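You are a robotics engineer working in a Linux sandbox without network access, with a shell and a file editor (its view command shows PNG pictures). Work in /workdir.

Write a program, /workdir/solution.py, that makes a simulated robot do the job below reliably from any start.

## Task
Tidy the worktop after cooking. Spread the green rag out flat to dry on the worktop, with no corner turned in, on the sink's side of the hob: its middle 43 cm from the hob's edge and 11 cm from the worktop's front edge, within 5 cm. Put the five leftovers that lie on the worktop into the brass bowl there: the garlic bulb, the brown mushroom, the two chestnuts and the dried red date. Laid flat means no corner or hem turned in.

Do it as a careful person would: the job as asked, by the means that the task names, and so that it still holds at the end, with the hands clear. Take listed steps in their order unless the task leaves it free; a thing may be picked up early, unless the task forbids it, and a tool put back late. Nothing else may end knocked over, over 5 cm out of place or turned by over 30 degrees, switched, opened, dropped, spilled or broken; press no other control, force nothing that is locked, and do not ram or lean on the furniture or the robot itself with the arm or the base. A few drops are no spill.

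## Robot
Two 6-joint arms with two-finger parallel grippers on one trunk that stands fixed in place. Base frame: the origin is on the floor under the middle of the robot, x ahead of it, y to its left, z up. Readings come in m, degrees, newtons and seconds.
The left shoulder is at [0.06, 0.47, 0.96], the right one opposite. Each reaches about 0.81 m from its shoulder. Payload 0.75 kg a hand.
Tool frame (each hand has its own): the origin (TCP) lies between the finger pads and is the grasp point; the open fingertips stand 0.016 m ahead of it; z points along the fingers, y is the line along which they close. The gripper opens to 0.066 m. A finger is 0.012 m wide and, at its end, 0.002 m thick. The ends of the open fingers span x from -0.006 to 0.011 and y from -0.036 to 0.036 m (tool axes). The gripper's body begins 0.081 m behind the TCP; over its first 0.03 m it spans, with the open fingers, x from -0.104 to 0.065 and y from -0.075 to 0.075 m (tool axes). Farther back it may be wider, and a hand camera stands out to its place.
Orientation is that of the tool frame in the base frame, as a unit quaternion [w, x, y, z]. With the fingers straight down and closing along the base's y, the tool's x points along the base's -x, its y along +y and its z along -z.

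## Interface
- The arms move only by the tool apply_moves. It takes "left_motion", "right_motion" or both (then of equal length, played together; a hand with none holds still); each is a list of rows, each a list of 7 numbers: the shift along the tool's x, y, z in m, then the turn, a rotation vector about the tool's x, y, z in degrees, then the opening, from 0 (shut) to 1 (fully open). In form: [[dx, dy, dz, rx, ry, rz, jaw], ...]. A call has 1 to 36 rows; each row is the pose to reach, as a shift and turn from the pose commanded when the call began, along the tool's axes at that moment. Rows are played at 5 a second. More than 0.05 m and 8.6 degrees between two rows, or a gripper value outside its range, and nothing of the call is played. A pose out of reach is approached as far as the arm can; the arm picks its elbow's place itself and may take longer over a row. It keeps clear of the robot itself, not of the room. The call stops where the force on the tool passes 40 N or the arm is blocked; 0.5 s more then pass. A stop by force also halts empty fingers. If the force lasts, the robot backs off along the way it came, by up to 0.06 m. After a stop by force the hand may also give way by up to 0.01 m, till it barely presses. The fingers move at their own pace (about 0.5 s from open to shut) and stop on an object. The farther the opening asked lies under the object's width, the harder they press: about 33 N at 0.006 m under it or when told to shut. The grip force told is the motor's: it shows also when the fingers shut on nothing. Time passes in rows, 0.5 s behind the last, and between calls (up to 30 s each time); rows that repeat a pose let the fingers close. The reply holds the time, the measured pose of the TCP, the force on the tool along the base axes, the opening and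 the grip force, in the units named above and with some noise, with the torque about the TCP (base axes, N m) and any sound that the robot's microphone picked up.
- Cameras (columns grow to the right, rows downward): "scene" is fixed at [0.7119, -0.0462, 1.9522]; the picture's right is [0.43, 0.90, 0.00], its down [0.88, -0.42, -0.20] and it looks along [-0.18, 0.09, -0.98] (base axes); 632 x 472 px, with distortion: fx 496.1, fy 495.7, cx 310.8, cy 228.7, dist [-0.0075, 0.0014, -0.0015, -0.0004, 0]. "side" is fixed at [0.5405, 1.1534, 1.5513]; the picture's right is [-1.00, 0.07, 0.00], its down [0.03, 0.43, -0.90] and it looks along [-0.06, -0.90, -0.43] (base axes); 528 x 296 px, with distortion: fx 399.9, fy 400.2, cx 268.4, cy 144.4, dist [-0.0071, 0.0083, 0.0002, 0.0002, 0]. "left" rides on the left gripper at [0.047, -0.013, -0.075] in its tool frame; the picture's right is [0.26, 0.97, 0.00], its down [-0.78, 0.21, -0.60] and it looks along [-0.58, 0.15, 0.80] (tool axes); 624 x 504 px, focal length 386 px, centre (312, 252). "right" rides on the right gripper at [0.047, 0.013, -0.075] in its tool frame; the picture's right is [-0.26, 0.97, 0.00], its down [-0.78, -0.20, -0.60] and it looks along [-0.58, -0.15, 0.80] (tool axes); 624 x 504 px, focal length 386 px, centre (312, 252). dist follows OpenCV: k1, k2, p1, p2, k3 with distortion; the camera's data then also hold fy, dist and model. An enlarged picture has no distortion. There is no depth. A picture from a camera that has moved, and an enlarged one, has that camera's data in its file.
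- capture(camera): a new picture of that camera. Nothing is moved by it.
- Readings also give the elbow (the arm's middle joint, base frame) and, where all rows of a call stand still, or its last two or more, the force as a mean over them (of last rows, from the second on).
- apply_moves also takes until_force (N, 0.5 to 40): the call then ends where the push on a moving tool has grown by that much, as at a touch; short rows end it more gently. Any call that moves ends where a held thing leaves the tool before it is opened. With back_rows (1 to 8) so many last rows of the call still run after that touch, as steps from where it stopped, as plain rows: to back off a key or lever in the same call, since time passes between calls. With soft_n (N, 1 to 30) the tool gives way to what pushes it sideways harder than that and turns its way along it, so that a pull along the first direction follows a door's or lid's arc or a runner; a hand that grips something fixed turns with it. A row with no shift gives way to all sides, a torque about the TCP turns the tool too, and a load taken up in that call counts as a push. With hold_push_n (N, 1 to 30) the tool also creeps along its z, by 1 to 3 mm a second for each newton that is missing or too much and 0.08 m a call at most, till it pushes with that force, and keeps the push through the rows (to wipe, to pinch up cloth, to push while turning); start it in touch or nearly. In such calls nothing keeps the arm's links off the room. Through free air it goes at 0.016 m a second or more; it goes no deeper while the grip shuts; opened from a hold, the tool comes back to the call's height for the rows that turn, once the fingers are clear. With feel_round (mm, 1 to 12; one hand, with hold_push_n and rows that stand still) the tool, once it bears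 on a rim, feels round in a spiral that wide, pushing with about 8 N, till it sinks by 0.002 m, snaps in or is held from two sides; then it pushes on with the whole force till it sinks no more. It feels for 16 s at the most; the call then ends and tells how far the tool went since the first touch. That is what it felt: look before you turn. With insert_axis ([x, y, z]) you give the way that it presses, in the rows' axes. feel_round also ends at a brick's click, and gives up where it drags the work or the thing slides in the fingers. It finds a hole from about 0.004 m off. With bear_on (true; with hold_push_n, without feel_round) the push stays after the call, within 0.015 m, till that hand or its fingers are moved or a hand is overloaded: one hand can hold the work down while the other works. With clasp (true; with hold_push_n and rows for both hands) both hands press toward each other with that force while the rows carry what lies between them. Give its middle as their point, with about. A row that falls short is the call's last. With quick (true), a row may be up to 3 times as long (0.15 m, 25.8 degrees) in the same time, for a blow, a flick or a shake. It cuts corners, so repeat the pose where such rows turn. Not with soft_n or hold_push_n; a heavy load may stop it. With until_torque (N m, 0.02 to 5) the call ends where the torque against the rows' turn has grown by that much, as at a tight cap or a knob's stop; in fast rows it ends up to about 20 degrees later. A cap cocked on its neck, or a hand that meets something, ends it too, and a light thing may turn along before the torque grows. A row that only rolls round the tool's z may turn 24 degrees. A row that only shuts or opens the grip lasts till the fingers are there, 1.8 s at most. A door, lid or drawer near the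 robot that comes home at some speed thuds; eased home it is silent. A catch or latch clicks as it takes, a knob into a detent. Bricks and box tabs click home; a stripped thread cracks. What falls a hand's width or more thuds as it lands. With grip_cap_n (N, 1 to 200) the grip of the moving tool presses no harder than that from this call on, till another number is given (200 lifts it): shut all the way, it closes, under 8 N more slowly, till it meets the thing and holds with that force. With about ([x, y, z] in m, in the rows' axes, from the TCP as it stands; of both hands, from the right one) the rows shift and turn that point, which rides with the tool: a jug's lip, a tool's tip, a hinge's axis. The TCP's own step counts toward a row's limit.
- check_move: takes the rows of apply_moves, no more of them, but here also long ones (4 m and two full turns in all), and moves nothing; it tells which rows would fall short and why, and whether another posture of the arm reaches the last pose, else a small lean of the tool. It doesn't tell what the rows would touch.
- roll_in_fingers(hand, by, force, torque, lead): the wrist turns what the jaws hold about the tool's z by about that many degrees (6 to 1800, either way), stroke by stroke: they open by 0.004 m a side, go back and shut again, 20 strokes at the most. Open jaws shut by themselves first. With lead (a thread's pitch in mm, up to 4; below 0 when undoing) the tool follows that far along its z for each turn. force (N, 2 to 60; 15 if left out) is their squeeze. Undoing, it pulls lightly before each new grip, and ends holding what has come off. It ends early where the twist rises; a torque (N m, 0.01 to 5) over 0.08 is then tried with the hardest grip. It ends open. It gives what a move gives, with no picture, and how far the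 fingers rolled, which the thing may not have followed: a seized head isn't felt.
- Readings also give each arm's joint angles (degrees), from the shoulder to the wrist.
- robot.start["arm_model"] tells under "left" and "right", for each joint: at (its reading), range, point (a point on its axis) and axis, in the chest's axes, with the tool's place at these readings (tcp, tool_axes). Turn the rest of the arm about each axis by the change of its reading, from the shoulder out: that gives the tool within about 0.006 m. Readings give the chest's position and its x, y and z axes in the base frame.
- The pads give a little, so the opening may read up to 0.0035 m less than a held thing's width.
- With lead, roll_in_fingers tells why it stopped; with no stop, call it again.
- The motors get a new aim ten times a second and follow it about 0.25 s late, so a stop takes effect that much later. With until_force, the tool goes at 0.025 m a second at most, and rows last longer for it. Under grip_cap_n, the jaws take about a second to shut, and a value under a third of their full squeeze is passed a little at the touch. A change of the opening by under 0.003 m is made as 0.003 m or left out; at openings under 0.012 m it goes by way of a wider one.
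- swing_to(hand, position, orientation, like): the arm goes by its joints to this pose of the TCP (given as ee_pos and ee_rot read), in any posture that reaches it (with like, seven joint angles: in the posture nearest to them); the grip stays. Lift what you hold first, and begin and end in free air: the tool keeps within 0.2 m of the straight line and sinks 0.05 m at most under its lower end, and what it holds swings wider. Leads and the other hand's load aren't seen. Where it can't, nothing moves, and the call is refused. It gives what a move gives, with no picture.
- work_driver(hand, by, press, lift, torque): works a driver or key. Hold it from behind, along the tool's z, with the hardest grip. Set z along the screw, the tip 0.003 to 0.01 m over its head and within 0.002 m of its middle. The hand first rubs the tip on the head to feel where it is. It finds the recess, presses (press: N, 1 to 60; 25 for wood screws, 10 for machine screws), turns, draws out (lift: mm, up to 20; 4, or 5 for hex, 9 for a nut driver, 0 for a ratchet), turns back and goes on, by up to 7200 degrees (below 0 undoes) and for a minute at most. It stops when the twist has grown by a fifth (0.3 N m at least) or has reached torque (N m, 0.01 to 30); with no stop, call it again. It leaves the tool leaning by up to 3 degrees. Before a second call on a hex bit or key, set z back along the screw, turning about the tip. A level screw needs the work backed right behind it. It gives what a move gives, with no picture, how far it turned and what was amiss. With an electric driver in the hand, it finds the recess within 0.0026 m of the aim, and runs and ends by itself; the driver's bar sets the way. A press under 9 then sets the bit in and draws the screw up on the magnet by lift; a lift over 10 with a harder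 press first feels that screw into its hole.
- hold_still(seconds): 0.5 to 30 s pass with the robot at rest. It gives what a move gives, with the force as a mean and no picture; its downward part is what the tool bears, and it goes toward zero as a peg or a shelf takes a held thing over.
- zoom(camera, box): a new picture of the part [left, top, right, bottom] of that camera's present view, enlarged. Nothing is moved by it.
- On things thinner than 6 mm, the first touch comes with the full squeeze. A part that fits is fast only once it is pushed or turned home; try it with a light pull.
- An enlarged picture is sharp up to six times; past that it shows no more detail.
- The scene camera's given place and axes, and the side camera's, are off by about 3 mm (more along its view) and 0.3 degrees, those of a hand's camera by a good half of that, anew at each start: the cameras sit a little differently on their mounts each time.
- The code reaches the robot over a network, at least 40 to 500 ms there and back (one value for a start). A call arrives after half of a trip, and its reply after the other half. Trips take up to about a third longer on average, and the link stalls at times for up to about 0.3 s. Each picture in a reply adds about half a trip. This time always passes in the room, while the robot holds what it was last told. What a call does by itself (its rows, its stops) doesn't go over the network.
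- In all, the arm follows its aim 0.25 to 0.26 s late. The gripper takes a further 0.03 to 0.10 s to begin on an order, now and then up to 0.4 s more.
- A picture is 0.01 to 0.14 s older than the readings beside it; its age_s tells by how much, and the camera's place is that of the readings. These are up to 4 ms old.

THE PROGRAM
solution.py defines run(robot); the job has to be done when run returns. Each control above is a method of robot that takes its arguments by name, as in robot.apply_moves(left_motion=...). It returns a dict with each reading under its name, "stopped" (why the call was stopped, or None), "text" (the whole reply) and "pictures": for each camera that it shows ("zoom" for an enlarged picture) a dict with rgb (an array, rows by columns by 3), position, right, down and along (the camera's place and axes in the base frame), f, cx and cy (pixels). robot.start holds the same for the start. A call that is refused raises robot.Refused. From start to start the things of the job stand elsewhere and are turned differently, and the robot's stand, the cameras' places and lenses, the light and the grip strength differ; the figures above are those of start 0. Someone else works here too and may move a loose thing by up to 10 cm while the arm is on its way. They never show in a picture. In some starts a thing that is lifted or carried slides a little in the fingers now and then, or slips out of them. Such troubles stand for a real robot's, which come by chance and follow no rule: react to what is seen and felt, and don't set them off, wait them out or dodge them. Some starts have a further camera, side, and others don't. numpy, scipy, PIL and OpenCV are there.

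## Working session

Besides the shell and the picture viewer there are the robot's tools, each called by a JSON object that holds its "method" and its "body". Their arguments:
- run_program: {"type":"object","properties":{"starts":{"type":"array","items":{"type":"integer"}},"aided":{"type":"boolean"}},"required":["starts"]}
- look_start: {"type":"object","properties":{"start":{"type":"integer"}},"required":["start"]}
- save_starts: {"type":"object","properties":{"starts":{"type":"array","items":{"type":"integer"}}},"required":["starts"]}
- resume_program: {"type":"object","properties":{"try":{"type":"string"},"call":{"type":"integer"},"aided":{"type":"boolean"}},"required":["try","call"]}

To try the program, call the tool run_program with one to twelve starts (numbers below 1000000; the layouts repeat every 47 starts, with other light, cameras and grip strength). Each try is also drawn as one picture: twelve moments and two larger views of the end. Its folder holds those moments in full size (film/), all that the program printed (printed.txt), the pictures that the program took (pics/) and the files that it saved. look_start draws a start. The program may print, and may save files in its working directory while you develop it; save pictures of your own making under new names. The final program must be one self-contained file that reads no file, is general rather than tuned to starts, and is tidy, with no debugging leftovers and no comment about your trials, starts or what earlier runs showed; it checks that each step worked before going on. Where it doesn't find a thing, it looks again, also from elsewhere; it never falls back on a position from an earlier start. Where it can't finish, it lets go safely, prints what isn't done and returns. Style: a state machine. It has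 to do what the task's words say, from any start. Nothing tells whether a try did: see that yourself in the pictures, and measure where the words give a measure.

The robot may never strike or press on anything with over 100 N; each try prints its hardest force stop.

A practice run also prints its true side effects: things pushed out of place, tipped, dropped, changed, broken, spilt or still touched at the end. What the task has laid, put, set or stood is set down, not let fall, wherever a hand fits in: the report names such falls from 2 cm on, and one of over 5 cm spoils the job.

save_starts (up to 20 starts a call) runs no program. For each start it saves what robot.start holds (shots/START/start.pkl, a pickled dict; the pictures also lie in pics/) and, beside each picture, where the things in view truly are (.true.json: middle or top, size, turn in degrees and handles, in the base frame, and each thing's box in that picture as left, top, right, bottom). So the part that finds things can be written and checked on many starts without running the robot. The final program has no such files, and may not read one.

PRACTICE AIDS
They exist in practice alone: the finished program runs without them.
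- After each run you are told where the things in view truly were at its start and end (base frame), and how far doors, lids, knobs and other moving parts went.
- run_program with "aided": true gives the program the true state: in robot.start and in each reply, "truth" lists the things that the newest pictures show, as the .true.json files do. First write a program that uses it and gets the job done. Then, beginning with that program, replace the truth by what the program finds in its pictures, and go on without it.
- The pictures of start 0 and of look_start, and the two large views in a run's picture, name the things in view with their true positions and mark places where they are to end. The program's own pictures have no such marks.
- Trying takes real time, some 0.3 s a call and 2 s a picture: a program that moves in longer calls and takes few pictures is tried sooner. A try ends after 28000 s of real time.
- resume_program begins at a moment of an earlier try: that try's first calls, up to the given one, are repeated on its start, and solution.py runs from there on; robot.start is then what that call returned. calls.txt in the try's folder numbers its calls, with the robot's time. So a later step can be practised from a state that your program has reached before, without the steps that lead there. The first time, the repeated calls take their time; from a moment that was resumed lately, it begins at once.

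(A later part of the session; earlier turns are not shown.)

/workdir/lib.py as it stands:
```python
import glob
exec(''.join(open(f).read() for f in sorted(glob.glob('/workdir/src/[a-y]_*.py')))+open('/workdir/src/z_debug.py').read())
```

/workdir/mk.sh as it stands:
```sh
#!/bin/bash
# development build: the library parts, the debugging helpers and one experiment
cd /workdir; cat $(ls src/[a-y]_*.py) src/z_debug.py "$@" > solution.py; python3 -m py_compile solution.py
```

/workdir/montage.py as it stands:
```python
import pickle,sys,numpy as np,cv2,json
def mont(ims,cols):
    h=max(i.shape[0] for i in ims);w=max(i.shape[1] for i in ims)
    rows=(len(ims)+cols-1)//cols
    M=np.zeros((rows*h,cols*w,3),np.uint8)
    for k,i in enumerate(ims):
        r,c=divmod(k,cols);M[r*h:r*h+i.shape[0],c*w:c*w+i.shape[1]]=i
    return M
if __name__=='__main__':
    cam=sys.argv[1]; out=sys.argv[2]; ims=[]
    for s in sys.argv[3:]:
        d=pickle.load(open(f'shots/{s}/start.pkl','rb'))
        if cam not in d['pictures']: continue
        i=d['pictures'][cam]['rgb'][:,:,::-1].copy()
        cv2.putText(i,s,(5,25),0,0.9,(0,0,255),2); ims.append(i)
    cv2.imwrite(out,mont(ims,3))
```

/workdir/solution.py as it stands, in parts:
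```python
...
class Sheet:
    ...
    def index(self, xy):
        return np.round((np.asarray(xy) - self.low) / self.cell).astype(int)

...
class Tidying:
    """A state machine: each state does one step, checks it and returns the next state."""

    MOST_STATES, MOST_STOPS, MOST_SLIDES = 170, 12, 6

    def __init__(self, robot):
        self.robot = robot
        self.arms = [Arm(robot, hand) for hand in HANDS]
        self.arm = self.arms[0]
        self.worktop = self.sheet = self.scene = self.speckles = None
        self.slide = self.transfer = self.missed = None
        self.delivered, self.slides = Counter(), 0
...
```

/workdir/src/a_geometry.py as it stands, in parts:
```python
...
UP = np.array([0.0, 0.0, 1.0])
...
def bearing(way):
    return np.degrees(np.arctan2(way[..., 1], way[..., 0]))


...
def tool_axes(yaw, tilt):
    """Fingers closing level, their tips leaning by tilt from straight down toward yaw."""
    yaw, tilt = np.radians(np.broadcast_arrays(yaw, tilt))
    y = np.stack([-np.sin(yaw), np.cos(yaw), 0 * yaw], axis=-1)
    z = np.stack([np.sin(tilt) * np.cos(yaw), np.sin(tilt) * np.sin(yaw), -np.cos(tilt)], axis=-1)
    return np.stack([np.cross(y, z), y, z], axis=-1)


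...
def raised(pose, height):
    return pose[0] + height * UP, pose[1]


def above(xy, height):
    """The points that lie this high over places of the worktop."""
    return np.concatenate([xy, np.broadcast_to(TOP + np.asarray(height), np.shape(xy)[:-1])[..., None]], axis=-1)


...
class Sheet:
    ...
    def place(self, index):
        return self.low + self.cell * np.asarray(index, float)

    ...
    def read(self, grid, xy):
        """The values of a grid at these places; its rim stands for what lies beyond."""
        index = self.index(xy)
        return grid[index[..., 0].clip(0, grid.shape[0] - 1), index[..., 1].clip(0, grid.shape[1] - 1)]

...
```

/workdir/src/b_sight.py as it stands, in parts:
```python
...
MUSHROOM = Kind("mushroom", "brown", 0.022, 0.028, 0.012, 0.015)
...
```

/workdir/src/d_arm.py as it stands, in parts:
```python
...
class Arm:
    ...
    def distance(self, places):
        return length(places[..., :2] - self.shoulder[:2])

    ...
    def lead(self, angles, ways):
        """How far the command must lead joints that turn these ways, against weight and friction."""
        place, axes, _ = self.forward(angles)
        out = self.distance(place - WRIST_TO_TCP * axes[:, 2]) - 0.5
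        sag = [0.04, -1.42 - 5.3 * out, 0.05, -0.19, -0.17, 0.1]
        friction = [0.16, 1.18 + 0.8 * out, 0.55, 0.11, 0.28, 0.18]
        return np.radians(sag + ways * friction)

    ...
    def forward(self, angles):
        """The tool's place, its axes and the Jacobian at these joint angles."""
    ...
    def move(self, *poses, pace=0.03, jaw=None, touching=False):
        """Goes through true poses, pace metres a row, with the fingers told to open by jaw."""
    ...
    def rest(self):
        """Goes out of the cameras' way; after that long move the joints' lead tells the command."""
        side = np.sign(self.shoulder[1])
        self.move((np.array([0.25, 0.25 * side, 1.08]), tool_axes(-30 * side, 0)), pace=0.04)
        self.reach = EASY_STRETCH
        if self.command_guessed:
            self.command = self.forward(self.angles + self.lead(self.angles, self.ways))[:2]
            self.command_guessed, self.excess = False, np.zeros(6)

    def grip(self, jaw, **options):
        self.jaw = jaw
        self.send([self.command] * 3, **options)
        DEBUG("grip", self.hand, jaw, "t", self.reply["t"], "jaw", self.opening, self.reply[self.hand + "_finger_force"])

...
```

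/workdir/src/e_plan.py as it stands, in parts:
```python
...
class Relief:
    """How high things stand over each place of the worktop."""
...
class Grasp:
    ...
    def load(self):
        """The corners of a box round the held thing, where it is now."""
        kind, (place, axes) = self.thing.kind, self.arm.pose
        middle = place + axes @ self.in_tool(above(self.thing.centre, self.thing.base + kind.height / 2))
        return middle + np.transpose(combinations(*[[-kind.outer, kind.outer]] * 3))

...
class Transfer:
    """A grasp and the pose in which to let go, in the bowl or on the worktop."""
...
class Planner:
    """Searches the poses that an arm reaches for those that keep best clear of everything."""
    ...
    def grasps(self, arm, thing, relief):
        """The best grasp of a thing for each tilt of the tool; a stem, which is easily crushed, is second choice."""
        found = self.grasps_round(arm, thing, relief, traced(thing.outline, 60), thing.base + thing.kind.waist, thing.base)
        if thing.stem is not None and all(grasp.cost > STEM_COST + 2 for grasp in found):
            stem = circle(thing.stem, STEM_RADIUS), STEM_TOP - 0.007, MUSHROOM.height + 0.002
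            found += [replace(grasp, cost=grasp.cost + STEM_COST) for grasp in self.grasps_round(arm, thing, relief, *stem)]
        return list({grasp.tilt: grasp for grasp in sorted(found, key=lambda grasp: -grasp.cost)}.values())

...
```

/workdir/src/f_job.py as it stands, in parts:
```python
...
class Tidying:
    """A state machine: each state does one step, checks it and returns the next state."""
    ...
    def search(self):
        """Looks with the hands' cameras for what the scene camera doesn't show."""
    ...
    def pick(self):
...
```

{"method": "save_starts", "body": {"starts": [5040,5041,5042,5043,5044,5045,5046,5047,5048,5049,5050,5051,5052,5053,5054,5055,5056,5057,5058,5059]}}

```text
shots/5040: start.pkl, pics/000_scene.true.json, pics/000_right.true.json, pics/000_left.true.json, pics/000_side.true.json
shots/5041: start.pkl, pics/000_scene.true.json, pics/000_right.true.json, pics/000_left.true.json, pics/000_side.true.json
shots/5042: start.pkl, pics/000_scene.true.json, pics/000_right.true.json, pics/000_left.true.json, pics/000_side.true.json
shots/5043: start.pkl, pics/000_scene.true.json, pics/000_right.true.json, pics/000_left.true.json, pics/000_side.true.json
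shots/5044: start.pkl, pics/000_scene.true.json, pics/000_right.true.json, pics/000_left.true.json, pics/000_side.true.json
shots/5045: start.pkl, pics/000_scene.true.json, pics/000_right.true.json, pics/000_left.true.json, pics/000_side.true.json
shots/5046: start.pkl, pics/000_scene.true.json, pics/000_right.true.json, pics/000_left.true.json, pics/000_side.true.json
shots/5047: start.pkl, pics/000_scene.true.json, pics/000_right.true.json, pics/000_left.true.json, pics/000_side.true.json
shots/5048: start.pkl, pics/000_scene.true.json, pics/000_right.true.json, pics/000_left.true.json, pics/000_side.true.json
shots/5049: start.pkl, pics/000_scene.true.json, pics/000_right.true.json, pics/000_left.true.json, pics/000_side.true.json
shots/5050: start.pkl, pics/000_scene.true.json, pics/000_right.true.json, pics/000_left.true.json, pics/000_side.true.json
shots/5051: start.pkl, pics/000_scene.true.json, pics/000_right.true.json, pics/000_left.true.json, pics/000_side.true.json
shots/5052: start.pkl, pics/000_scene.true.json, pics/000_right.true.json, pics/000_left.true.json, pics/000_side.true.json
shots/5053: start.pkl, pics/000_scene.true.json, pics/000_right.true.json, pics/000_left.true.json, pics/000_side.true.json
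shots/5054: start.pkl, pics/000_scene.true.json, pics/000_right.true.json, pics/000_left.true.json, pics/000_side.true.json
shots/5055: start.pkl, pics/000_scene.true.json, pics/000_right.true.json, pics/000_left.true.json, pics/000_side.true.json
shots/5056: start.pkl, pics/000_scene.true.json, pics/000_right.true.json, pics/000_left.true.json, pics/000_side.true.json
shots/5057: start.pkl, pics/000_scene.true.json, pics/000_right.true.json, pics/000_left.true.json, pics/000_side.true.json
shots/5058: start.pkl, pics/000_scene.true.json, pics/000_right.true.json, pics/000_left.true.json, pics/000_side.true.json
shots/5059: start.pkl, pics/000_scene.true.json, pics/000_right.true.json, pics/000_left.true.json, pics/000_side.true.json
```

```bash
cd /workdir && timeout 550 python3 t_see.py $(seq 5000 5059) 2>&1 | cut -c1-250 | head -40
```

```text
5039 bias [-9.  3.] corner [ 9. -4.] ang 0.5  bowl [3 0] [124 124] date [4 0] [30 21] mush [ 2 -1] [51 50] ches [ 0 -1] [29 29] ches [ 0 -1] [25 32] garl [ 8 -1] [48 54]
```

```bash
cd /workdir && timeout 550 python3 t_see.py 5039 5020 2>&1 | cut -c1-250
```

```text
5039 bias [-9.  3.] corner [ 9. -4.] ang 0.5  bowl [3 0] [124 124] date [4 0] [30 21] mush [ 2 -1] [51 50] ches [ 0 -1] [29 29] ches [ 0 -1] [25 32] garl [ 8 -1] [48 54]
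5020 bias [-3. -4.] corner [ 3. -1.] ang 0.1  bowl [-1 -3] [124 124] date [ 0 -2] [17 24] mush [ 0 -2] [47 49] ches [-2 -2] [23 25] ches [-3 -2] [31 23] garl [-2 -2] [52 49]
```

View /workdir/v/a.png

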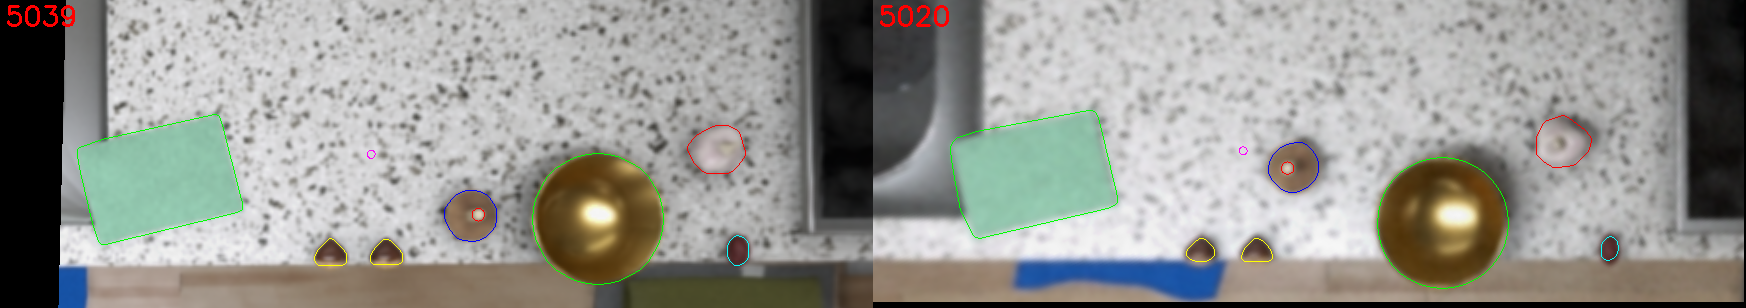

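```bash
cd /workdir && cat > /tmp/exp_tip.py <<'EOF'

_decide = Tidying.decide
def _d(self):
    th = [t for t in self.scene.loose if t.kind is MUSHROOM]
    if getattr(self, "_did", 0) or not th or self.arms[1].distance(th[0].centre) > 0.62: return _decide(self)
    self._did = 1; th = th[0]; arm = self.arm = self.arms[1]
    P = Planner(self.scene, self.arms, self.failures)
    g = max(P.grasps(arm, th, Relief(self.scene, without=[th])), key=lambda g: g.tilt - 3 * g.cost)
    self.transfer = Transfer(g, g.pose, False, 0)
    self.pick()
    p = above(self.worktop.place(0.11, 0.1), 0.05)
    arm.move(raised(arm.pose, 0.07)); arm.move((p + 0.03 * UP, tool_axes(arm.bearing(p), -40)), (p, tool_axes(arm.bearing(p), -40)))
    print("tilt", g.tilt); arm.grip(0.066); self.transfer = None
    arm.move(raised(arm.pose, 0.05)); arm.rest()
    return self.survey
Tidying.decide = _d
EOF
./mk.sh /tmp/exp_tip.py
```

```text
(no output)
```

{"method": "run_program", "body": {"starts": [5], "aided": true}}

```text
start 5: the program ran to its end; ended at 1335 s after 487 calls; force stops 0; side effects: shiitake on the floor; shiitake was dropped, not set down; shiitake mushroom was let fall 94 cm into its place; picture: runs/034_start5/film.png
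truly, at the start (base frame, m): green rag middle [0.56, 0.299, 0.881], its own corners [[0.495, 0.359, 0.881], [0.528, 0.216, 0.881], [0.625, 0.239, 0.881], [0.591, 0.381, 0.881]], 100% lying open; worktop top [0.64, -0.1, 0.88], turned -90.0 degrees; dried jujube middle [0.485, -0.275, 0.888], turned -90.0 degrees; brass bowl middle [0.515, -0.114, 0.908], turned -90.0 degrees; garlic bulb middle [0.594, -0.235, 0.898], turned -138.0 degrees; shiitake mushroom middle [0.518, 0.016, 0.897], turned -2.0 degrees; chestnut middle [0.485, 0.075, 0.89], turned -90.0 degrees; chestnut middle [0.485, 0.13, 0.89], turned -90.0 degrees
truly, at the end (base frame, m): green rag middle [0.586, 0.084, 0.881], its own corners [[0.535, 0.157, 0.881], [0.537, 0.009, 0.881], [0.636, 0.012, 0.881], [0.633, 0.158, 0.881]], 100% lying open; worktop top [0.64, -0.1, 0.88], turned -90.0 degrees; dried jujube middle [0.526, -0.225, 0.888], turned -178.0 degrees; brass bowl middle [0.515, -0.114, 0.908], turned -90.0 degrees; garlic bulb middle [0.594, -0.235, 0.898], turned -138.0 degrees; shiitake mushroom middle [0.471, -0.278, 0.015], turned 119.0 degrees; chestnut middle [0.485, 0.075, 0.89], turned -90.0 degrees; chestnut middle [0.501, 0.012, 0.89], turned -86.0 degrees
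truly, parts that move: top kitchen drawer slides from 0 (shut) to 400 (open) mm: 0 at the start, 0 to 0 on the way, 0 at the end; tap lever turns from 0 (shut) to 55 (open) degrees: 0 at the start, 0 to 0 on the way, 0 at the end
tilt 52
The fingers don't get down round the date.
The fingers don't get down round the chestnut.
The fingers don't get down round the date.
The fingers don't get down round the date.
The fingers don't get down round the date.
The fingers don't get down round the chestnut.
The fingers don't get down round the chestnut.
The fingers don't get down round the chestnut.
The fingers don't get down round the date.
The fingers don't get down round the chestnut.
The fingers don't get down round the chestnut.
The fingers don't get down round the date.
The fingers don't get down round the date.
The fingers don't get down round the chestnut.
The fingers don't get down round the date.
The fingers don't get down round the chestnut.
The fingers don't get down round the chestnut.
The fingers don't get down round the date.
The fingers don't get down round the date.
The fingers don't get down round the date.
The fingers don't get down round the date.
The fingers don't get down round the date.
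The fingers don't get down round the date.
The fingers don't get down round the date.
The fingers don't get down round the date.
The fingers don't get down round the date.
The fingers don't get down round the date.
The fingers don't get down round the date.
The fingers don't get down round the date.
The fingers don't get down round the date.
The fingers don't get down round the date.
The fingers don't get down round the date.
The fingers don't get down round the date.
The fingers don't get down round the date.
The fingers don't get down round the chestnut.
The fingers don't get down round the chestnut.
The fingers don't get down round the date.
Not done: a mushroom can't be found; a date still lies on the worktop; a chestnut still lies on the worktop; a chestnut still lies on the worktop; a garlic still lies on the worktop.
```

```bash
cd /workdir && grep -v '^   locate\|^  \[\|^  options\|^still\|^TRUTH\|^rag corner' runs/034_start5/debug.txt | awk '/STATE _d/{n++} n>=2' | sed 's/travel.*excess/excess/' | cut -c1-220 | head -60
```

```text
STATE _d
PLAN mushroom right worktop at [ 0.521 -0.24   0.897] yaw 75 tilt 52 width 0.053 open 0.066 cost 5.1 0 release [ 0.521 -0.24   0.897] tilt 52.0
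move right 17 t 50.7 miss mm [-1.2  1.5 -3.7] ways [-1  1 -1  1  1 -1] excess [-0.27 -0.21 -0.34 -0.09  0.41  0.13] J3 103.0 minJ5 48.0 F [-16.9, -0.9, 0.2] jaw 0.0658 0.1
look right [ 0.5108 -0.2683  0.9545] surprise mm [-2.  -0.2 -2.2] deg [-0.6  0.5  0.1]
move right 7 t 53.8 miss mm [-2.4  0.8 -3.4] ways [ 1  1  1  1 -1 -1] excess [-0.27 -0.19 -0.37  0.26  0.33 -0.11] J3 103.0 minJ5 48.0 F [-1.5, -1.3, 4.2] jaw 0.0658 0.1
move right 3 t 55.3 miss mm [-0.  -0.7  0.3] ways [ 1  1 -1  1 -1 -1] excess [-0.1  -0.2   0.11  0.44 -0.   -0.26] J3 103.0 minJ5 47.0 F [-14.8, -3.8, 4.1] jaw 0.0658 0.0
settle miss [-0.  -0.7  0.3]
grip right 0.0 t 57.8 jaw 0.0478 6.7
move right 7 t 60.1 miss mm [-0.4 -0.5 -2. ] ways [ 1 -1 -1 -1  1  1] excess [-0.2  -0.17  0.04  0.37 -0.11 -0.53] J3 98.0 minJ5 48.0 F [-1.8, 0.6, -9.9] jaw 0.0478 6.5
move right 29 t 65.8 miss mm [ 4.6  4.3 26.4] ways [ 1  1  1 -1 -1  1] excess [-0.19  4.19 -0.82 -0.16  2.36  1.85] J3 40.0 minJ5 52.0 F [0.7, -0.2, -4.5] jaw 0.0478 6.6
grip right 0.066 t 68.0 jaw 0.0658 0.0
move right 7 t 69.6 miss mm [ 8.   2.9 12. ] ways [ 1 -1 -1 -1  1  1] excess [-0.03  3.61 -2.24 -0.37  5.05  1.64] J3 41.0 minJ5 126.0 F [21.9, 10.8, -1.4] jaw 0.0658 0.1
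move right 12 t 73.0 miss mm [-2.9 -9.  -4.3] ways [ 1 -1  1 -1 -1  1] excess [ 0.17  4.3  -5.09  0.71  4.84  1.77] J3 106.0 minJ5 91.0 F [8.8, 9.8, 8.8] jaw 0.0658 0.0
STATE survey
SURVEY 2 rag (array([0.088, 0.643]), array([0.102, 0.15 ], dtype=float32)) bowl [ 0.517 -0.115] [('date', 0.505, -0.254), ('chestnut', 0.486, 0.13), ('chestnut', 0.486, 0.074), ('garlic', 0.597, -0.235)] in: []
STATE search
move right 9 t 78.7 miss mm [-2.  -4.4  4. ] ways [-1  1 -1  1  1  1] excess [ 0.95  3.45 -4.08 -1.19  4.45  2.28] J3 79.0 minJ5 87.0 F [-14.0, -8.6, -10.6] jaw 0.0658 0.0
look right [ 0.4119 -0.2671  1.0844] surprise mm [-0.9  0.2  0.8] deg [-0.5 -0.1 -0. ]
move right 8 t 82.3 miss mm [-6.1 -4.6 13.3] ways [ 1  1 -1 -1  1  1] excess [-0.16  5.26 -4.66  0.09  5.05  1.44] J3 48.0 minJ5 93.0 F [-18.1, -19.7, -15.4] jaw 0.0658 0.0
look right [ 0.4094 -0.1271  1.0929] surprise mm [ 0.6  0.5 -0.1] deg [-0.1 -0.   0.1]
move right 10 t 86.3 miss mm [-3.2 -9.7 -4.1] ways [ 1 -1  1 -1  1 -1] excess [ 0.3   4.4  -5.17  0.6   4.85  2.14] J3 106.0 minJ5 91.0 F [7.9, 9.8, 5.8] jaw 0.0658 0.0
move left 12 t 89.6 miss mm [1.1 0.1 4. ] ways [ 1  1 -1 -1  1  1] excess [ 0.03 -0.28  1.23  0.18 -0.6  -0.01] J3 38.0 minJ5 93.0 F [-10.0, 14.2, -9.2] jaw 0.066 0.1
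look left [0.3609 0.0899 1.0809] surprise mm [ 0.3  2.2 -3.3] deg [ 0.2  0.2 -0.4]
move left 7 t 93.0 miss mm [-1.4  0.5  3.8] ways [-1 -1  1 -1 -1 -1] excess [-0.08  0.53 -0.22  0.23  0.09  0.01] J3 45.0 minJ5 111.0 F [-1.7, -0.3, -5.7] jaw 0.066 0.0
look left [0.414  0.1578 1.0842] surprise mm [-0.1  0.5 -0.1] deg [-0.2 -0.   0.1]
move left 8 t 96.9 miss mm [-0.5  0.7  0.1] ways [-1 -1  1 -1 -1 -1] excess [ 0.05  0.46 -0.5   0.02  0.4   0.05] J3 75.0 minJ5 101.0 F [16.1, -8.6, 7.4] jaw 0.066 0.1
look left [0.415  0.2985 1.0805] surprise mm [-0.2  0.6  0.4] deg [-0.3 -0.   0.3]
move left 9 t 100.7 miss mm [ 0.3  0.3 -1. ] ways [ 1 -1  1  1 -1 -1] excess [-0.05  0.17 -0.37  0.14  0.45 -0.03] J3 99.0 minJ5 97.0 F [8.7, -9.2, 6.4] jaw 0.066 0.1
STATE survey
SURVEY 3 rag (array([0.087, 0.643]), array([0.101, 0.15 ], dtype=float32)) bowl [ 0.517 -0.115] [('date', 0.505, -0.254), ('chestnut', 0.486, 0.13), ('chestnut', 0.486, 0.074), ('garlic', 0.597, -0.235)] in: []
STATE _d
STATE slide_rag
PLAN slide left [0.553 0.27  0.902] [0.569 0.06  0.902] tilt 36.0
move left 13 t 107.4 miss mm [ 0.4 -1.1 -0.8] ways [-1  1 -1  1 -1 -1] excess [ 0.03 -0.27  0.33 -0.54 -0.22  0.35] J3 99.0 minJ5 37.0 F [-10.2, 3.3, 0.5] jaw 0.05 0.0
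look left [0.5326 0.2753 0.9684] surprise mm [-1.6 -1.   0.1] deg [-0.1 -0.1  0.3]
move left 8 t 111.0 miss mm [-1.6  0.2 -2.7] ways [-1  1  1  1 -1 -1] excess [-0.1  -0.18 -0.58 -0.23  0.46  0.03] J3 100.0 minJ5 29.0 F [-0.4, -0.7, 5.8] jaw 0.05 0.1
move left 7 t 113.3 miss mm [ 4.5 -2.  14. ] ways [-1  1  1  1 -1 -1] excess [-0.    1.01 -0.1  -0.95  0.77  0.8 ] J3 99.0 minJ5 25.0 F [2.3, -2.3, 14.6] jaw 0.05 0.1
press miss [ 4.3 -1.6 -0.5]
move left 28 t 119.9 miss mm [ 4.1 -0.5 13.9] ways [ 1  1 -1  1  1 -1] excess [ 0.08  0.83  0.64  0.47 -0.11 -0.22] J3 58.0 minJ5 25.0 F [-15.8, 15.1, 3.7] jaw 0.05 0.1
slide miss [ 3.9 -0.4 -0.9]
STATE withdraw
move left 9 t 122.6 miss mm [-0.5 -1.5  3.9] ways [ 1 -1 -1  1  1 -1] excess [-0.09  0.2   0.42 -0.18 -0.29  0.32] J3 54.0 minJ5 45.0 F [-0.8, 0.4, -8.6] jaw 0.05 0.0
move left 14 t 126.3 miss mm [ 0.6  1.6 -0.8] ways [ 1 -1  1  1  1  1] excess [ 0.18  0.32 -0.46  0.06  0.38  0.2 ] J3 99.0 minJ5 55.0 F [9.1, -7.8, 2.3] jaw 0.05 0.0
STATE survey
SURVEY 4 rag (array([0.114, 0.426]), array([0.101, 0.15 ], dtype=float32)) bowl [ 0.517 -0.115] [('date', 0.505, -0.254), ('chestnut', 0.486, 0.13), ('chestnut', 0.486, 0.074), ('garlic', 0.597, -0.236)] in: []
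STATE _d
STATE pick
PLAN date right bowl at [ 0.506 -0.251  0.896] yaw 74 tilt 0 width 0.021 open 0.045 cost 1.3 3.0 release [ 0.518 -0.114  0.908] tilt 16.0
move right 12 t 137.5 miss mm [ 3.   2.  12.3] ways [-1  1 -1 -1  1 -1] excess [ 0.49  2.62 -2.17 -1.31  3.74  2.29] J3 71.0 minJ5 79.0 F [-19.4, -8.9, -5.3] jaw 0.0447 0.0
look right [ 0.5101 -0.2488  0.9778] surprise mm [-0.2  0.3 -0.8] deg [-0.2  0.4 -0.1]
move right 9 t 141.1 miss mm [6.3 5.8 7.1] ways [ 1  1  1 -1 -1  1] excess [ 0.08  1.53 -0.56 -1.43  2.9   2.14] J3 77.0 minJ5 72.0 F [3.1, 0.7, 7.0] jaw 0.0447 0.1
move right 6 t 143.2 miss mm [8.4 7.4 9.7] ways [ 1  1  1 -1  1  1] excess [-0.    1.72 -0.75 -1.47  3.05  2.27] J3 77.0 minJ5 69.0 F [1.5, 1.4, 3.8] jaw 0.0447 0.0
move right 5 t 145.2 miss mm [7.5 9.  9.3] ways [ 1  1 -1 -1  1  1] excess [-0.02  1.12 -0.24 -1.38  3.18  1.97] J3 78.0 minJ5 67.0 F [-5.1, -3.0, -1.4] jaw 0.0447 0.0
settle miss [7.5 9.1 8.7]
STATE withdraw
move right 8 t 147.7 miss mm [ 2.4  1.8 12.6] ways [ 1 -1 -1 -1  1  1] excess [ 0.04  2.71 -2.33 -1.54  3.8   1.62] J3 72.0 minJ5 70.0 F [-0.5, 0.3, -8.0] jaw 0.0447 0.2
move right 12 t 151.1 miss mm [-3.9 -9.1 -2.7] ways [ 1 -1  1  1  1  1] excess [ 0.18  4.55 -5.1   0.5   4.76  1.81] J3 106.0 minJ5 74.0 F [8.5, 10.4, 6.4] jaw 0.0447 0.0
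STATE survey
SURVEY 5 rag (array([0.114, 0.426]), array([0.101, 0.15 ], dtype=float32)) bowl [ 0.517 -0.115] [('date', 0.505, -0.254), ('chestnut', 0.486, 0.13), ('chestnut', 0.486, 0.074), ('garlic', 0.597, -0.235)] in: []
STATE _d
```

View /workdir/runs/034_start5/film.png

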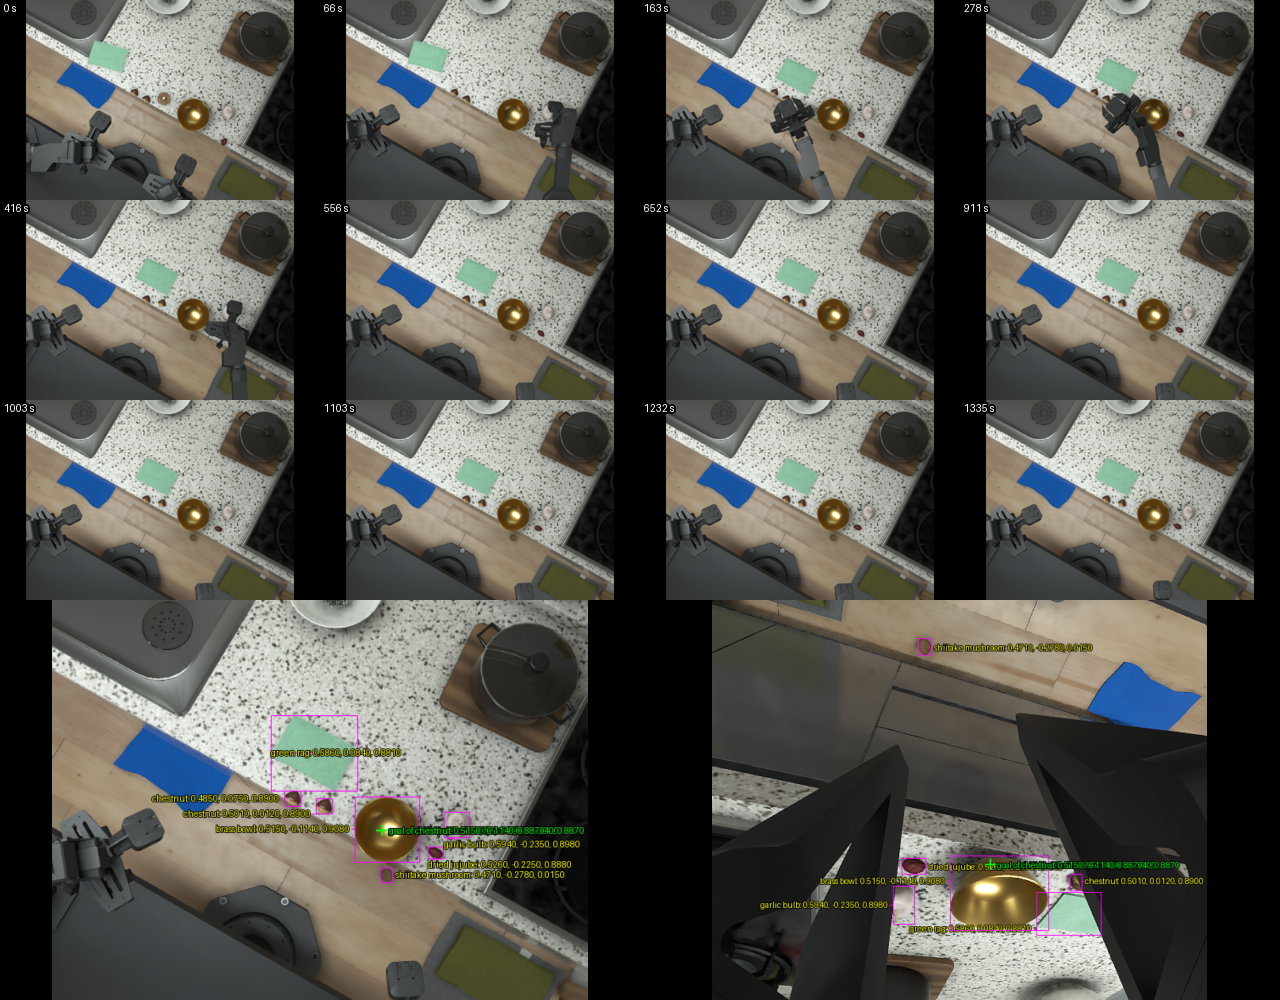

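```bash
cd /workdir && python3 - <<'EOF'
import pickle,glob,collections,re
L=pickle.load(open('runs/034_start5/log.pkl','rb'))
for i,(n,k,r) in enumerate(L):
    if n=='apply_moves' and 60<r['t']<74: print(i,r['t'],r['stopped'],r['right_joint angles'],'|',r['text'].split('chest axes')[1][40:].replace('\n',' ; ')[:600], [k for k in r if not k.startswith(('left','right'))])
C=collections.Counter()
for f in glob.glob('runs/0[123]*/log.pkl'):
    for n,k,r in pickle.load(open(f,'rb'))[1:]:
        if n=='apply_moves':
            for l in r['text'].split('chest axes')[1].split('\n')[1:]:
                C[(re.sub(r'[-\d.]+','#',l)[:230], f[5:8]=='034')]+=1
for k,v in C.most_common(20): print(v,k)
EOF
```

```text
31 60.1 None [11.2, 18.6, 0.0, 98.1, 60.4, 51.8, -96.2] | 0, 0.0, 1.0]] ['stopped', 'text', 't', 'chest position', 'chest axes', 'truth', 'pictures']
32 65.8 None [24.2, 48.8, 0.0, 39.5, 0.6, 123.6, -0.1] | 0, 0.0, 1.0]] ['stopped', 'text', 't', 'chest position', 'chest axes', 'truth', 'pictures']
33 68.0 None [24.2, 48.8, 0.0, 39.7, 0.6, 123.4, -0.1] | 0, 0.0, 1.0]] ; heard: thud ['stopped', 'text', 't', 'chest position', 'chest axes', 'heard', 'truth', 'pictures']
34 69.6 None [24.0, 40.7, 0.0, 40.4, 0.8, 123.8, 0.1] | 0, 0.0, 1.0]] ['stopped', 'text', 't', 'chest position', 'chest axes', 'truth', 'pictures']
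35 73.0 None [51.1, -18.0, 0.0, 105.6, -0.8, 86.0, 20.5] | 0, 0.0, 1.0]] ['stopped', 'text', 't', 'chest position', 'chest axes', 'truth', 'pictures']
291 ('stops so far: #, the hardest at # N', False)
32 ('stopped in row # (left hand): the force on the tool passed its limit at # N (the readings are from after the stop); the commanded pose is now the measured one', False)
7 ('stopped in row # (right hand): the held thing left the tool; the commanded pose is now the measured one', False)
5 ('stopped in row # (left hand): the held thing left the tool; the commanded pose is now the measured one', False)
3 ('stopped in row # (right hand): the force on the tool passed its limit at # N (the readings are from after the stop); the commanded pose is now the measured one', False)
1 ('heard: thud', True)
```

```bash
cd /workdir && python3 - <<'EOF'
import re,glob,numpy as np
E=[]
for f in sorted(glob.glob('runs/0[123]*/debug.txt')):
    if not 11<=int(f[5:8])<=30: continue
    L=open(f).read().split('\n');stopped=False
    for a,b in zip(L,L[1:]):
        if a.startswith('STOPPED'): stopped=True
        if a.startswith('move') and b.startswith('STATE survey'):
            if not stopped: E.append([float(x) for x in re.search(r'excess \[(.*?)\]',a)[1].split()])
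            stopped=False
E=np.abs(E);print(len(E));print(np.percentile(E,[50,90,99,100],axis=0).round(2))
EOF
```

```text
409
[[0.1  0.2  0.47 0.14 0.29 0.16]
 [0.26 0.4  0.68 0.33 0.52 0.37]
 [0.41 0.57 0.92 0.44 0.73 0.59]
 [0.56 0.71 1.03 0.49 0.82 0.72]]
```

```bash
cd /workdir && python3 - <<'EOF'
p='src/d_arm.py';s=open(p).read()
old=s[s.index("        if self.command_guessed:\n"):s.index("    def grip(")]
new='''        lead = self.lead(self.angles, self.ways)
        # A stop, or a pose out of reach, leaves the robot with another command than the one sent.
        if self.command_guessed or np.abs(self.lag - lead).max() > np.radians(1.5):
            self.command = self.forward(self.angles + lead)[:2]
            self.command_guessed, self.excess = False, np.zeros(6)

'''
s=s.replace(old,new)
open(p,'w').write(s)
p='/tmp/exp_tip.py';s=open(p).read()
s=s.replace("self.worktop.place(0.11, 0.1), 0.05)","self.worktop.place(0.09, 0.33), 0.028)").replace("-40","-45").replace("self.worktop.place(0.09, 0.33)","self.worktop.place(0.07, 0.055)")
open(p,'w').write(s)
EOF
./mk.sh /tmp/exp_tip.py; sed -i 's/MOST_STATES, MOST_STOPS, MOST_SLIDES = 170/MOST_STATES, MOST_STOPS, MOST_SLIDES = 70/' solution.py
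```

```text
(no output)
```

{"method": "run_program", "body": {"starts": [2], "aided": true}}

```text
start 2: the program ran to its end; ended at 233 s after 140 calls; force stops 0; side effects: shiitake on the floor; jujube on the floor; picture: runs/035_start2/film.png
truly, at the start (base frame, m): green rag middle [0.56, 0.199, 0.881], its own corners [[0.495, 0.259, 0.881], [0.528, 0.116, 0.881], [0.625, 0.14, 0.881], [0.591, 0.281, 0.881]], 100% lying open; worktop top [0.64, -0.2, 0.88], turned -90.0 degrees; dried jujube middle [0.485, -0.375, 0.888], turned -90.0 degrees; brass bowl middle [0.515, -0.214, 0.908], turned -90.0 degrees; garlic bulb middle [0.585, -0.322, 0.898], turned 3.0 degrees; shiitake mushroom middle [0.641, -0.094, 0.897], turned -73.0 degrees; chestnut middle [0.485, -0.025, 0.89], turned -90.0 degrees; chestnut middle [0.485, 0.03, 0.89], turned -90.0 degrees
truly, at the end (base frame, m): green rag middle [0.577, 0.002, 0.881], its own corners [[0.507, 0.057, 0.881], [0.552, -0.085, 0.881], [0.645, -0.053, 0.881], [0.601, 0.086, 0.881]], 100% lying open; worktop top [0.64, -0.2, 0.88], turned -90.0 degrees; dried jujube middle [0.357, -0.212, 0.008], turned 108.0 degrees; brass bowl middle [0.515, -0.214, 0.908], turned -90.0 degrees; garlic bulb middle [0.508, -0.193, 0.906], turned 38.0 degrees; shiitake mushroom middle [0.324, -0.451, 0.017], turned 67.0 degrees; chestnut middle [0.532, -0.219, 0.895], turned -118.0 degrees; chestnut middle [0.504, -0.224, 0.894], turned -133.0 degrees
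truly, parts that move: top kitchen drawer slides from 0 (shut) to 400 (open) mm: 0 at the start, 0 to 0 on the way, 0 at the end; middle kitchen drawer slides from 0 (shut) to 400 (open) mm: 0 at the start, 0 to 0 on the way, 0 at the end; tap lever turns from 0 (shut) to 55 (open) degrees: 0 at the start, 0 to 0 on the way, 0 at the end
tilt 40
The fingers don't get down round the chestnut.
Stopped in carry: stopped in row 4 (right hand): the held thing left the tool; the commanded pose is now the measured one
Not done: a date can't be found; a mushroom can't be found.
```

```bash
cd /workdir && grep -v '^   locate\|^  \[\|^  options\|^still\|^rag corner\|^look\|^STATE' runs/035_start2/debug.txt | awk '/PLAN mushroom/{n++} n>=2' | sed 's/ways.*excess/excess/' | cut -c1-250 | head -64 | grep -v '^move left'
```

```text
PLAN mushroom right worktop at [ 0.546 -0.357  0.898] yaw 49 tilt 40 width 0.052 open 0.066 cost 2.7 0 release [ 0.546 -0.357  0.898] tilt 40.0
move right 13 t 42.7 miss mm [ 0.2 -0.4 -3. ] excess [-0.01 -0.3  -0.12  0.05  0.36 -0.28] J3 108.0 minJ5 42.0 F [-14.4, 0.4, -0.4] jaw 0.0655 0.1
move right 7 t 45.2 miss mm [-1.8  0.8 -2.6] excess [-0.23 -0.25 -0.31  0.35  0.45 -0.52] J3 109.0 minJ5 35.0 F [2.5, -1.4, 6.9] jaw 0.0655 0.1
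move right 4 t 46.6 miss mm [-0.3  0.7 -0.5] excess [-0.21 -0.38  0.14  0.1  -0.03 -0.15] J3 108.0 minJ5 33.0 F [-16.1, -2.3, 4.1] jaw 0.0655 0.4
settle miss [-0.3  0.7 -0.4]
grip right 0.0 t 48.9 jaw 0.0476 8.0
move right 7 t 51.0 miss mm [-0.7  1.1 -3.2] excess [-0.22 -0.39  0.02 -0.19 -0.24  0.08] J3 103.0 minJ5 35.0 F [-0.3, 1.1, -9.4] jaw 0.0476 7.5
move right 26 t 55.8 miss mm [13.5  5.5 34.5] excess [-0.24  4.83  0.88 -0.29  3.07  2.98] J3 39.0 minJ5 47.0 F [-1.4, 0.2, -1.0] jaw 0.0476 7.9
grip right 0.066 t 57.3 jaw 0.0659 0.0
move right 7 t 59.4 miss mm [-1.1 -4.9 30.3] excess [ 0.37  6.69 -4.19 -0.55  4.43  2.83] J3 44.0 minJ5 126.0 F [28.6, 5.9, 2.1] jaw 0.0659 0.1
move right 13 t 62.6 miss mm [-17.6 -19.2  14.2] excess [-2.66  6.18 -5.76  2.86  3.05  0.07] J3 106.0 minJ5 91.0 F [5.8, 6.3, 3.4] jaw 0.0659 0.1
TRUTH [('rag', 0.56, 0.199, 0.881, 1.0), ('jujube', 0.357, -0.212, 0.008, 153), ('bowl', 0.515, -0.214, 0.908, 0), ('bulb', 0.585, -0.322, 0.898, 10), ('mushroom', 0.324, -0.451, 0.017, 0), ('chestnut', 0.485, -0.025, 0.89, 0), ('chestnut', 0.485, 0.
SURVEY 2 rag (array([0.086, 0.637]), array([0.101, 0.149], dtype=float32)) bowl [ 0.52  -0.219] [('chestnut', 0.489, -0.03), ('chestnut', 0.49, 0.025), ('garlic', 0.591, -0.33)] in: []
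move right 10 t 66.8 miss mm [0.4 0.7 0.7] excess [ 0.04 -0.34  0.57 -0.23 -0.53  0.06] J3 83.0 minJ5 88.0 F [-15.3, -5.1, -9.6] jaw 0.0659 0.1
move right 9 t 69.9 miss mm [ 0.3 -0.8  3.7] excess [ 0.15 -0.19  1.02  0.   -0.9   0.13] J3 64.0 minJ5 94.0 F [-15.4, -12.7, -10.7] jaw 0.0659 0.1
move right 8 t 73.0 miss mm [-1.   0.5  4.6] excess [-0.08 -0.26  1.46  0.09 -0.95  0.23] J3 38.0 minJ5 102.0 F [-18.0, -22.9, -16.3] jaw 0.0659 0.0
move right 10 t 76.4 miss mm [0.8 0.7 1.2] excess [-0.02 -0.07  0.3   0.09  0.03  0.06] J3 100.0 minJ5 92.0 F [9.7, 11.2, 6.4] jaw 0.0659 0.1
TRUTH [('rag', 0.56, 0.199, 0.881, 1.0), ('jujube', 0.357, -0.212, 0.008, 153), ('bowl', 0.515, -0.214, 0.908, 0), ('bulb', 0.585, -0.322, 0.898, 10), ('mushroom', 0.324, -0.451, 0.017, 0), ('chestnut', 0.485, -0.025, 0.89, 0), ('chestnut', 0.485, 0.
SURVEY 3 rag (array([0.086, 0.637]), array([0.101, 0.149], dtype=float32)) bowl [ 0.52  -0.219] [('chestnut', 0.49, 0.025), ('chestnut', 0.489, -0.03), ('garlic', 0.592, -0.33)] in: []
PLAN slide left [0.554 0.178 0.901] [ 0.575 -0.027  0.901] tilt 44.0
press miss [ 2.4 -0.5 -2.5]
slide miss [ 3.5 -0.8 -2. ]
TRUTH [('rag', 0.577, 0.002, 0.881, 1.0), ('jujube', 0.357, -0.212, 0.008, 153), ('bowl', 0.515, -0.214, 0.908, 0), ('bulb', 0.585, -0.322, 0.898, 10), ('mushroom', 0.324, -0.451, 0.017, 0), ('chestnut', 0.485, -0.025, 0.89, 0), ('chestnut', 0.485, 0
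SURVEY 4 rag (array([0.102, 0.439]), array([0.101, 0.149], dtype=float32)) bowl [ 0.52  -0.219] [('chestnut', 0.489, -0.03), ('chestnut', 0.49, 0.026), ('garlic', 0.591, -0.33)] in: []
PLAN chestnut right bowl at [ 0.491 -0.026  0.898] yaw 52 tilt 24 width 0.03 open 0.054 cost 1.6 3.3 release [ 0.525 -0.214  0.908] tilt 8.0
move right 14 t 112.9 miss mm [-0.9  1.1  7.4] excess [-0.16  0.44  0.5   0.   -0.48 -0.22] J3 58.0 minJ5 61.0 F [-18.9, -18.5, -5.7] jaw 0.0538 0.0
move right 8 t 115.6 miss mm [ 1.1 -1.1  2. ] excess [ 0.03  0.26  0.5  -0.25 -1.07  0.31] J3 60.0 minJ5 54.0 F [-4.7, -4.6, 2.9] jaw 0.0538 0.1
move right 4 t 117.1 miss mm [-1.6  0.4  1.7] excess [-0.17  0.53  0.22 -0.2  -0.65 -0.09] J3 61.0 minJ5 53.0 F [3.6, 2.8, 5.3] jaw 0.0538 0.0
move right 2 t 118.1 miss mm [1.7 3.5 7. ] excess [-0.06  0.21  0.66 -0.32 -0.38 -0.07] J3 60.0 minJ5 53.0 F [-16.3, -17.9, -1.8] jaw 0.0538 0.1
settle miss [1.8 3.5 6.9]
move right 8 t 120.4 miss mm [-0.8 -0.3  3.2] excess [-0.04  0.45 -0.09  0.1  -0.13 -0.22] J3 54.0 minJ5 55.0 F [0.2, 0.3, -9.2] jaw 0.0538 0.0
move right 14 t 123.8 miss mm [-0.8  0.2  1. ] excess [-0.15  0.03  0.19 -0.08 -0.29 -0.05] J3 100.0 minJ5 63.0 F [9.5, 11.6, 5.0] jaw 0.0538 0.1
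TRUTH [('rag', 0.577, 0.002, 0.881, 1.0), ('jujube', 0.357, -0.212, 0.008, 153), ('bowl', 0.515, -0.214, 0.908, 0), ('bulb', 0.585, -0.322, 0.898, 10), ('mushroom', 0.324, -0.451, 0.017, 0), ('chestnut', 0.485, -0.025, 0.89, 0), ('chestnut', 0.485, 0
SURVEY 5 rag (array([0.102, 0.439]), array([0.101, 0.149], dtype=float32)) bowl [ 0.52  -0.219] [('chestnut', 0.489, -0.03), ('chestnut', 0.49, 0.026), ('garlic', 0.591, -0.33)] in: []
PLAN chestnut right bowl at [0.491 0.028 0.898] yaw 67 tilt 36 width 0.031 open 0.054 cost 2.1 4.0 release [ 0.525 -0.216  0.909] tilt 16.0
move right 14 t 129.3 miss mm [-0.2  0.2  6.4] excess [-0.04  0.45  0.25  0.12 -0.2  -0.03] J3 60.0 minJ5 49.0 F [-15.8, -17.1, -2.2] jaw 0.0538 0.0
move right 8 t 132.1 miss mm [-1.6  1.6  3.8] excess [-0.28  0.42  0.84  0.51 -0.98 -0.52] J3 59.0 minJ5 43.0 F [-17.2, -18.1, 0.6] jaw 0.0538 0.0
move right 5 t 133.7 miss mm [-1.   0.8  0.9] excess [-0.15  0.42  0.89  0.71 -0.84 -0.56] J3 59.0 minJ5 42.0 F [-13.0, -12.7, 1.6] jaw 0.0538 0.0
settle miss [-1.   0.8  0.9]
grip right 0.0 t 136.6 jaw 0.03 7.9
move right 23 t 141.9 miss mm [-0.7 -0.1  2.9] excess [ 0.02  0.06  0.54 -0.21 -0.87  0.17] J3 77.0 minJ5 43.0 F [-0.1, -0.6, -9.6] jaw 0.03 7.8
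move right 7 t 144.3 miss mm [-1.7  1.   3.2] excess [-0.22  0.34  0.09 -0.27 -0.48 -0.  ] J3 82.0 minJ5 54.0 F [1.6, 1.9, 5.3] jaw 0.03 8.0
move right 4 t 145.8 miss mm [-0.4  0.3 -0.2] excess [ 0.02  0.31  0.06 -0.33 -0.47 -0.03] J3 83.0 minJ5 53.0 F [2.2, 2.5, 5.6] jaw 0.03 7.4
settle miss [-0.4  0.4 -0.2]
grip right 0.043 t 147.2 jaw 0.0429 0.1
move right 7 t 149.3 miss mm [-0.4 -0.3  2.5] excess [-0.    0.13  0.31 -0.24 -0.53  0.19] J3 77.0 minJ5 55.0 F [0.1, 0.2, -9.3] jaw 0.0429 0.1
move right 12 t 152.3 miss mm [-0.  -0.7  1.3] excess [ 0.01  0.02  0.24  0.03 -0.45  0.2 ] J3 99.0 minJ5 66.0 F [8.7, 9.3, 4.3] jaw 0.0429 0.0
TRUTH [('rag', 0.577, 0.002, 0.881, 1.0), ('jujube', 0.357, -0.212, 0.008, 153), ('bowl', 0.515, -0.214, 0.908, 0), ('bulb', 0.585, -0.322, 0.898, 10), ('mushroom', 0.324, -0.451, 0.017, 0), ('chestnut', 0.485, -0.025, 0.89, 0), ('chestnut', 0.507, -
SURVEY 6 rag (array([0.102, 0.439]), array([0.101, 0.149], dtype=float32)) bowl [ 0.52  -0.219] [('chestnut', 0.489, -0.03), ('garlic', 0.591, -0.33)] in: []
PLAN chestnut right bowl at [ 0.492 -0.029  0.898] yaw 88 tilt 28 width 0.028 open 0.051 cost 3.3 5.6 release [ 0.536 -0.221  0.921] tilt 16.0
move right 14 t 157.5 miss mm [0.6 0.3 7.5] excess [ 0.05 -0.17  1.78  0.35 -1.56 -0.46] J3 50.0 minJ5 66.0 F [-7.7, -5.5, 1.2] jaw 0.0511 0.1
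move right 8 t 160.3 miss mm [-0.8  2.   8.2] excess [-0.19  0.42  0.48  0.33 -0.43 -0.52] J3 55.0 minJ5 61.0 F [4.3, 3.1, 5.4] jaw 0.0511 0.2
move right 6 t 162.1 miss mm [-1.4 -1.5 -1.6] excess [-0.15  0.54 -0.13  0.06 -0.4  -0.06] J3 57.0 minJ5 60.0 F [-5.9, -7.3, 4.6] jaw 0.0511 0.1
move right 2 t 163.2 miss mm [2.4 1.4 6.2] excess [-0.15  0.24  0.54 -0.08 -0.35  0.12] J3 56.0 minJ5 60.0 F [-19.3, -16.5, -1.8] jaw 0.0511 0.0
settle miss [2.4 1.3 6.2]
```

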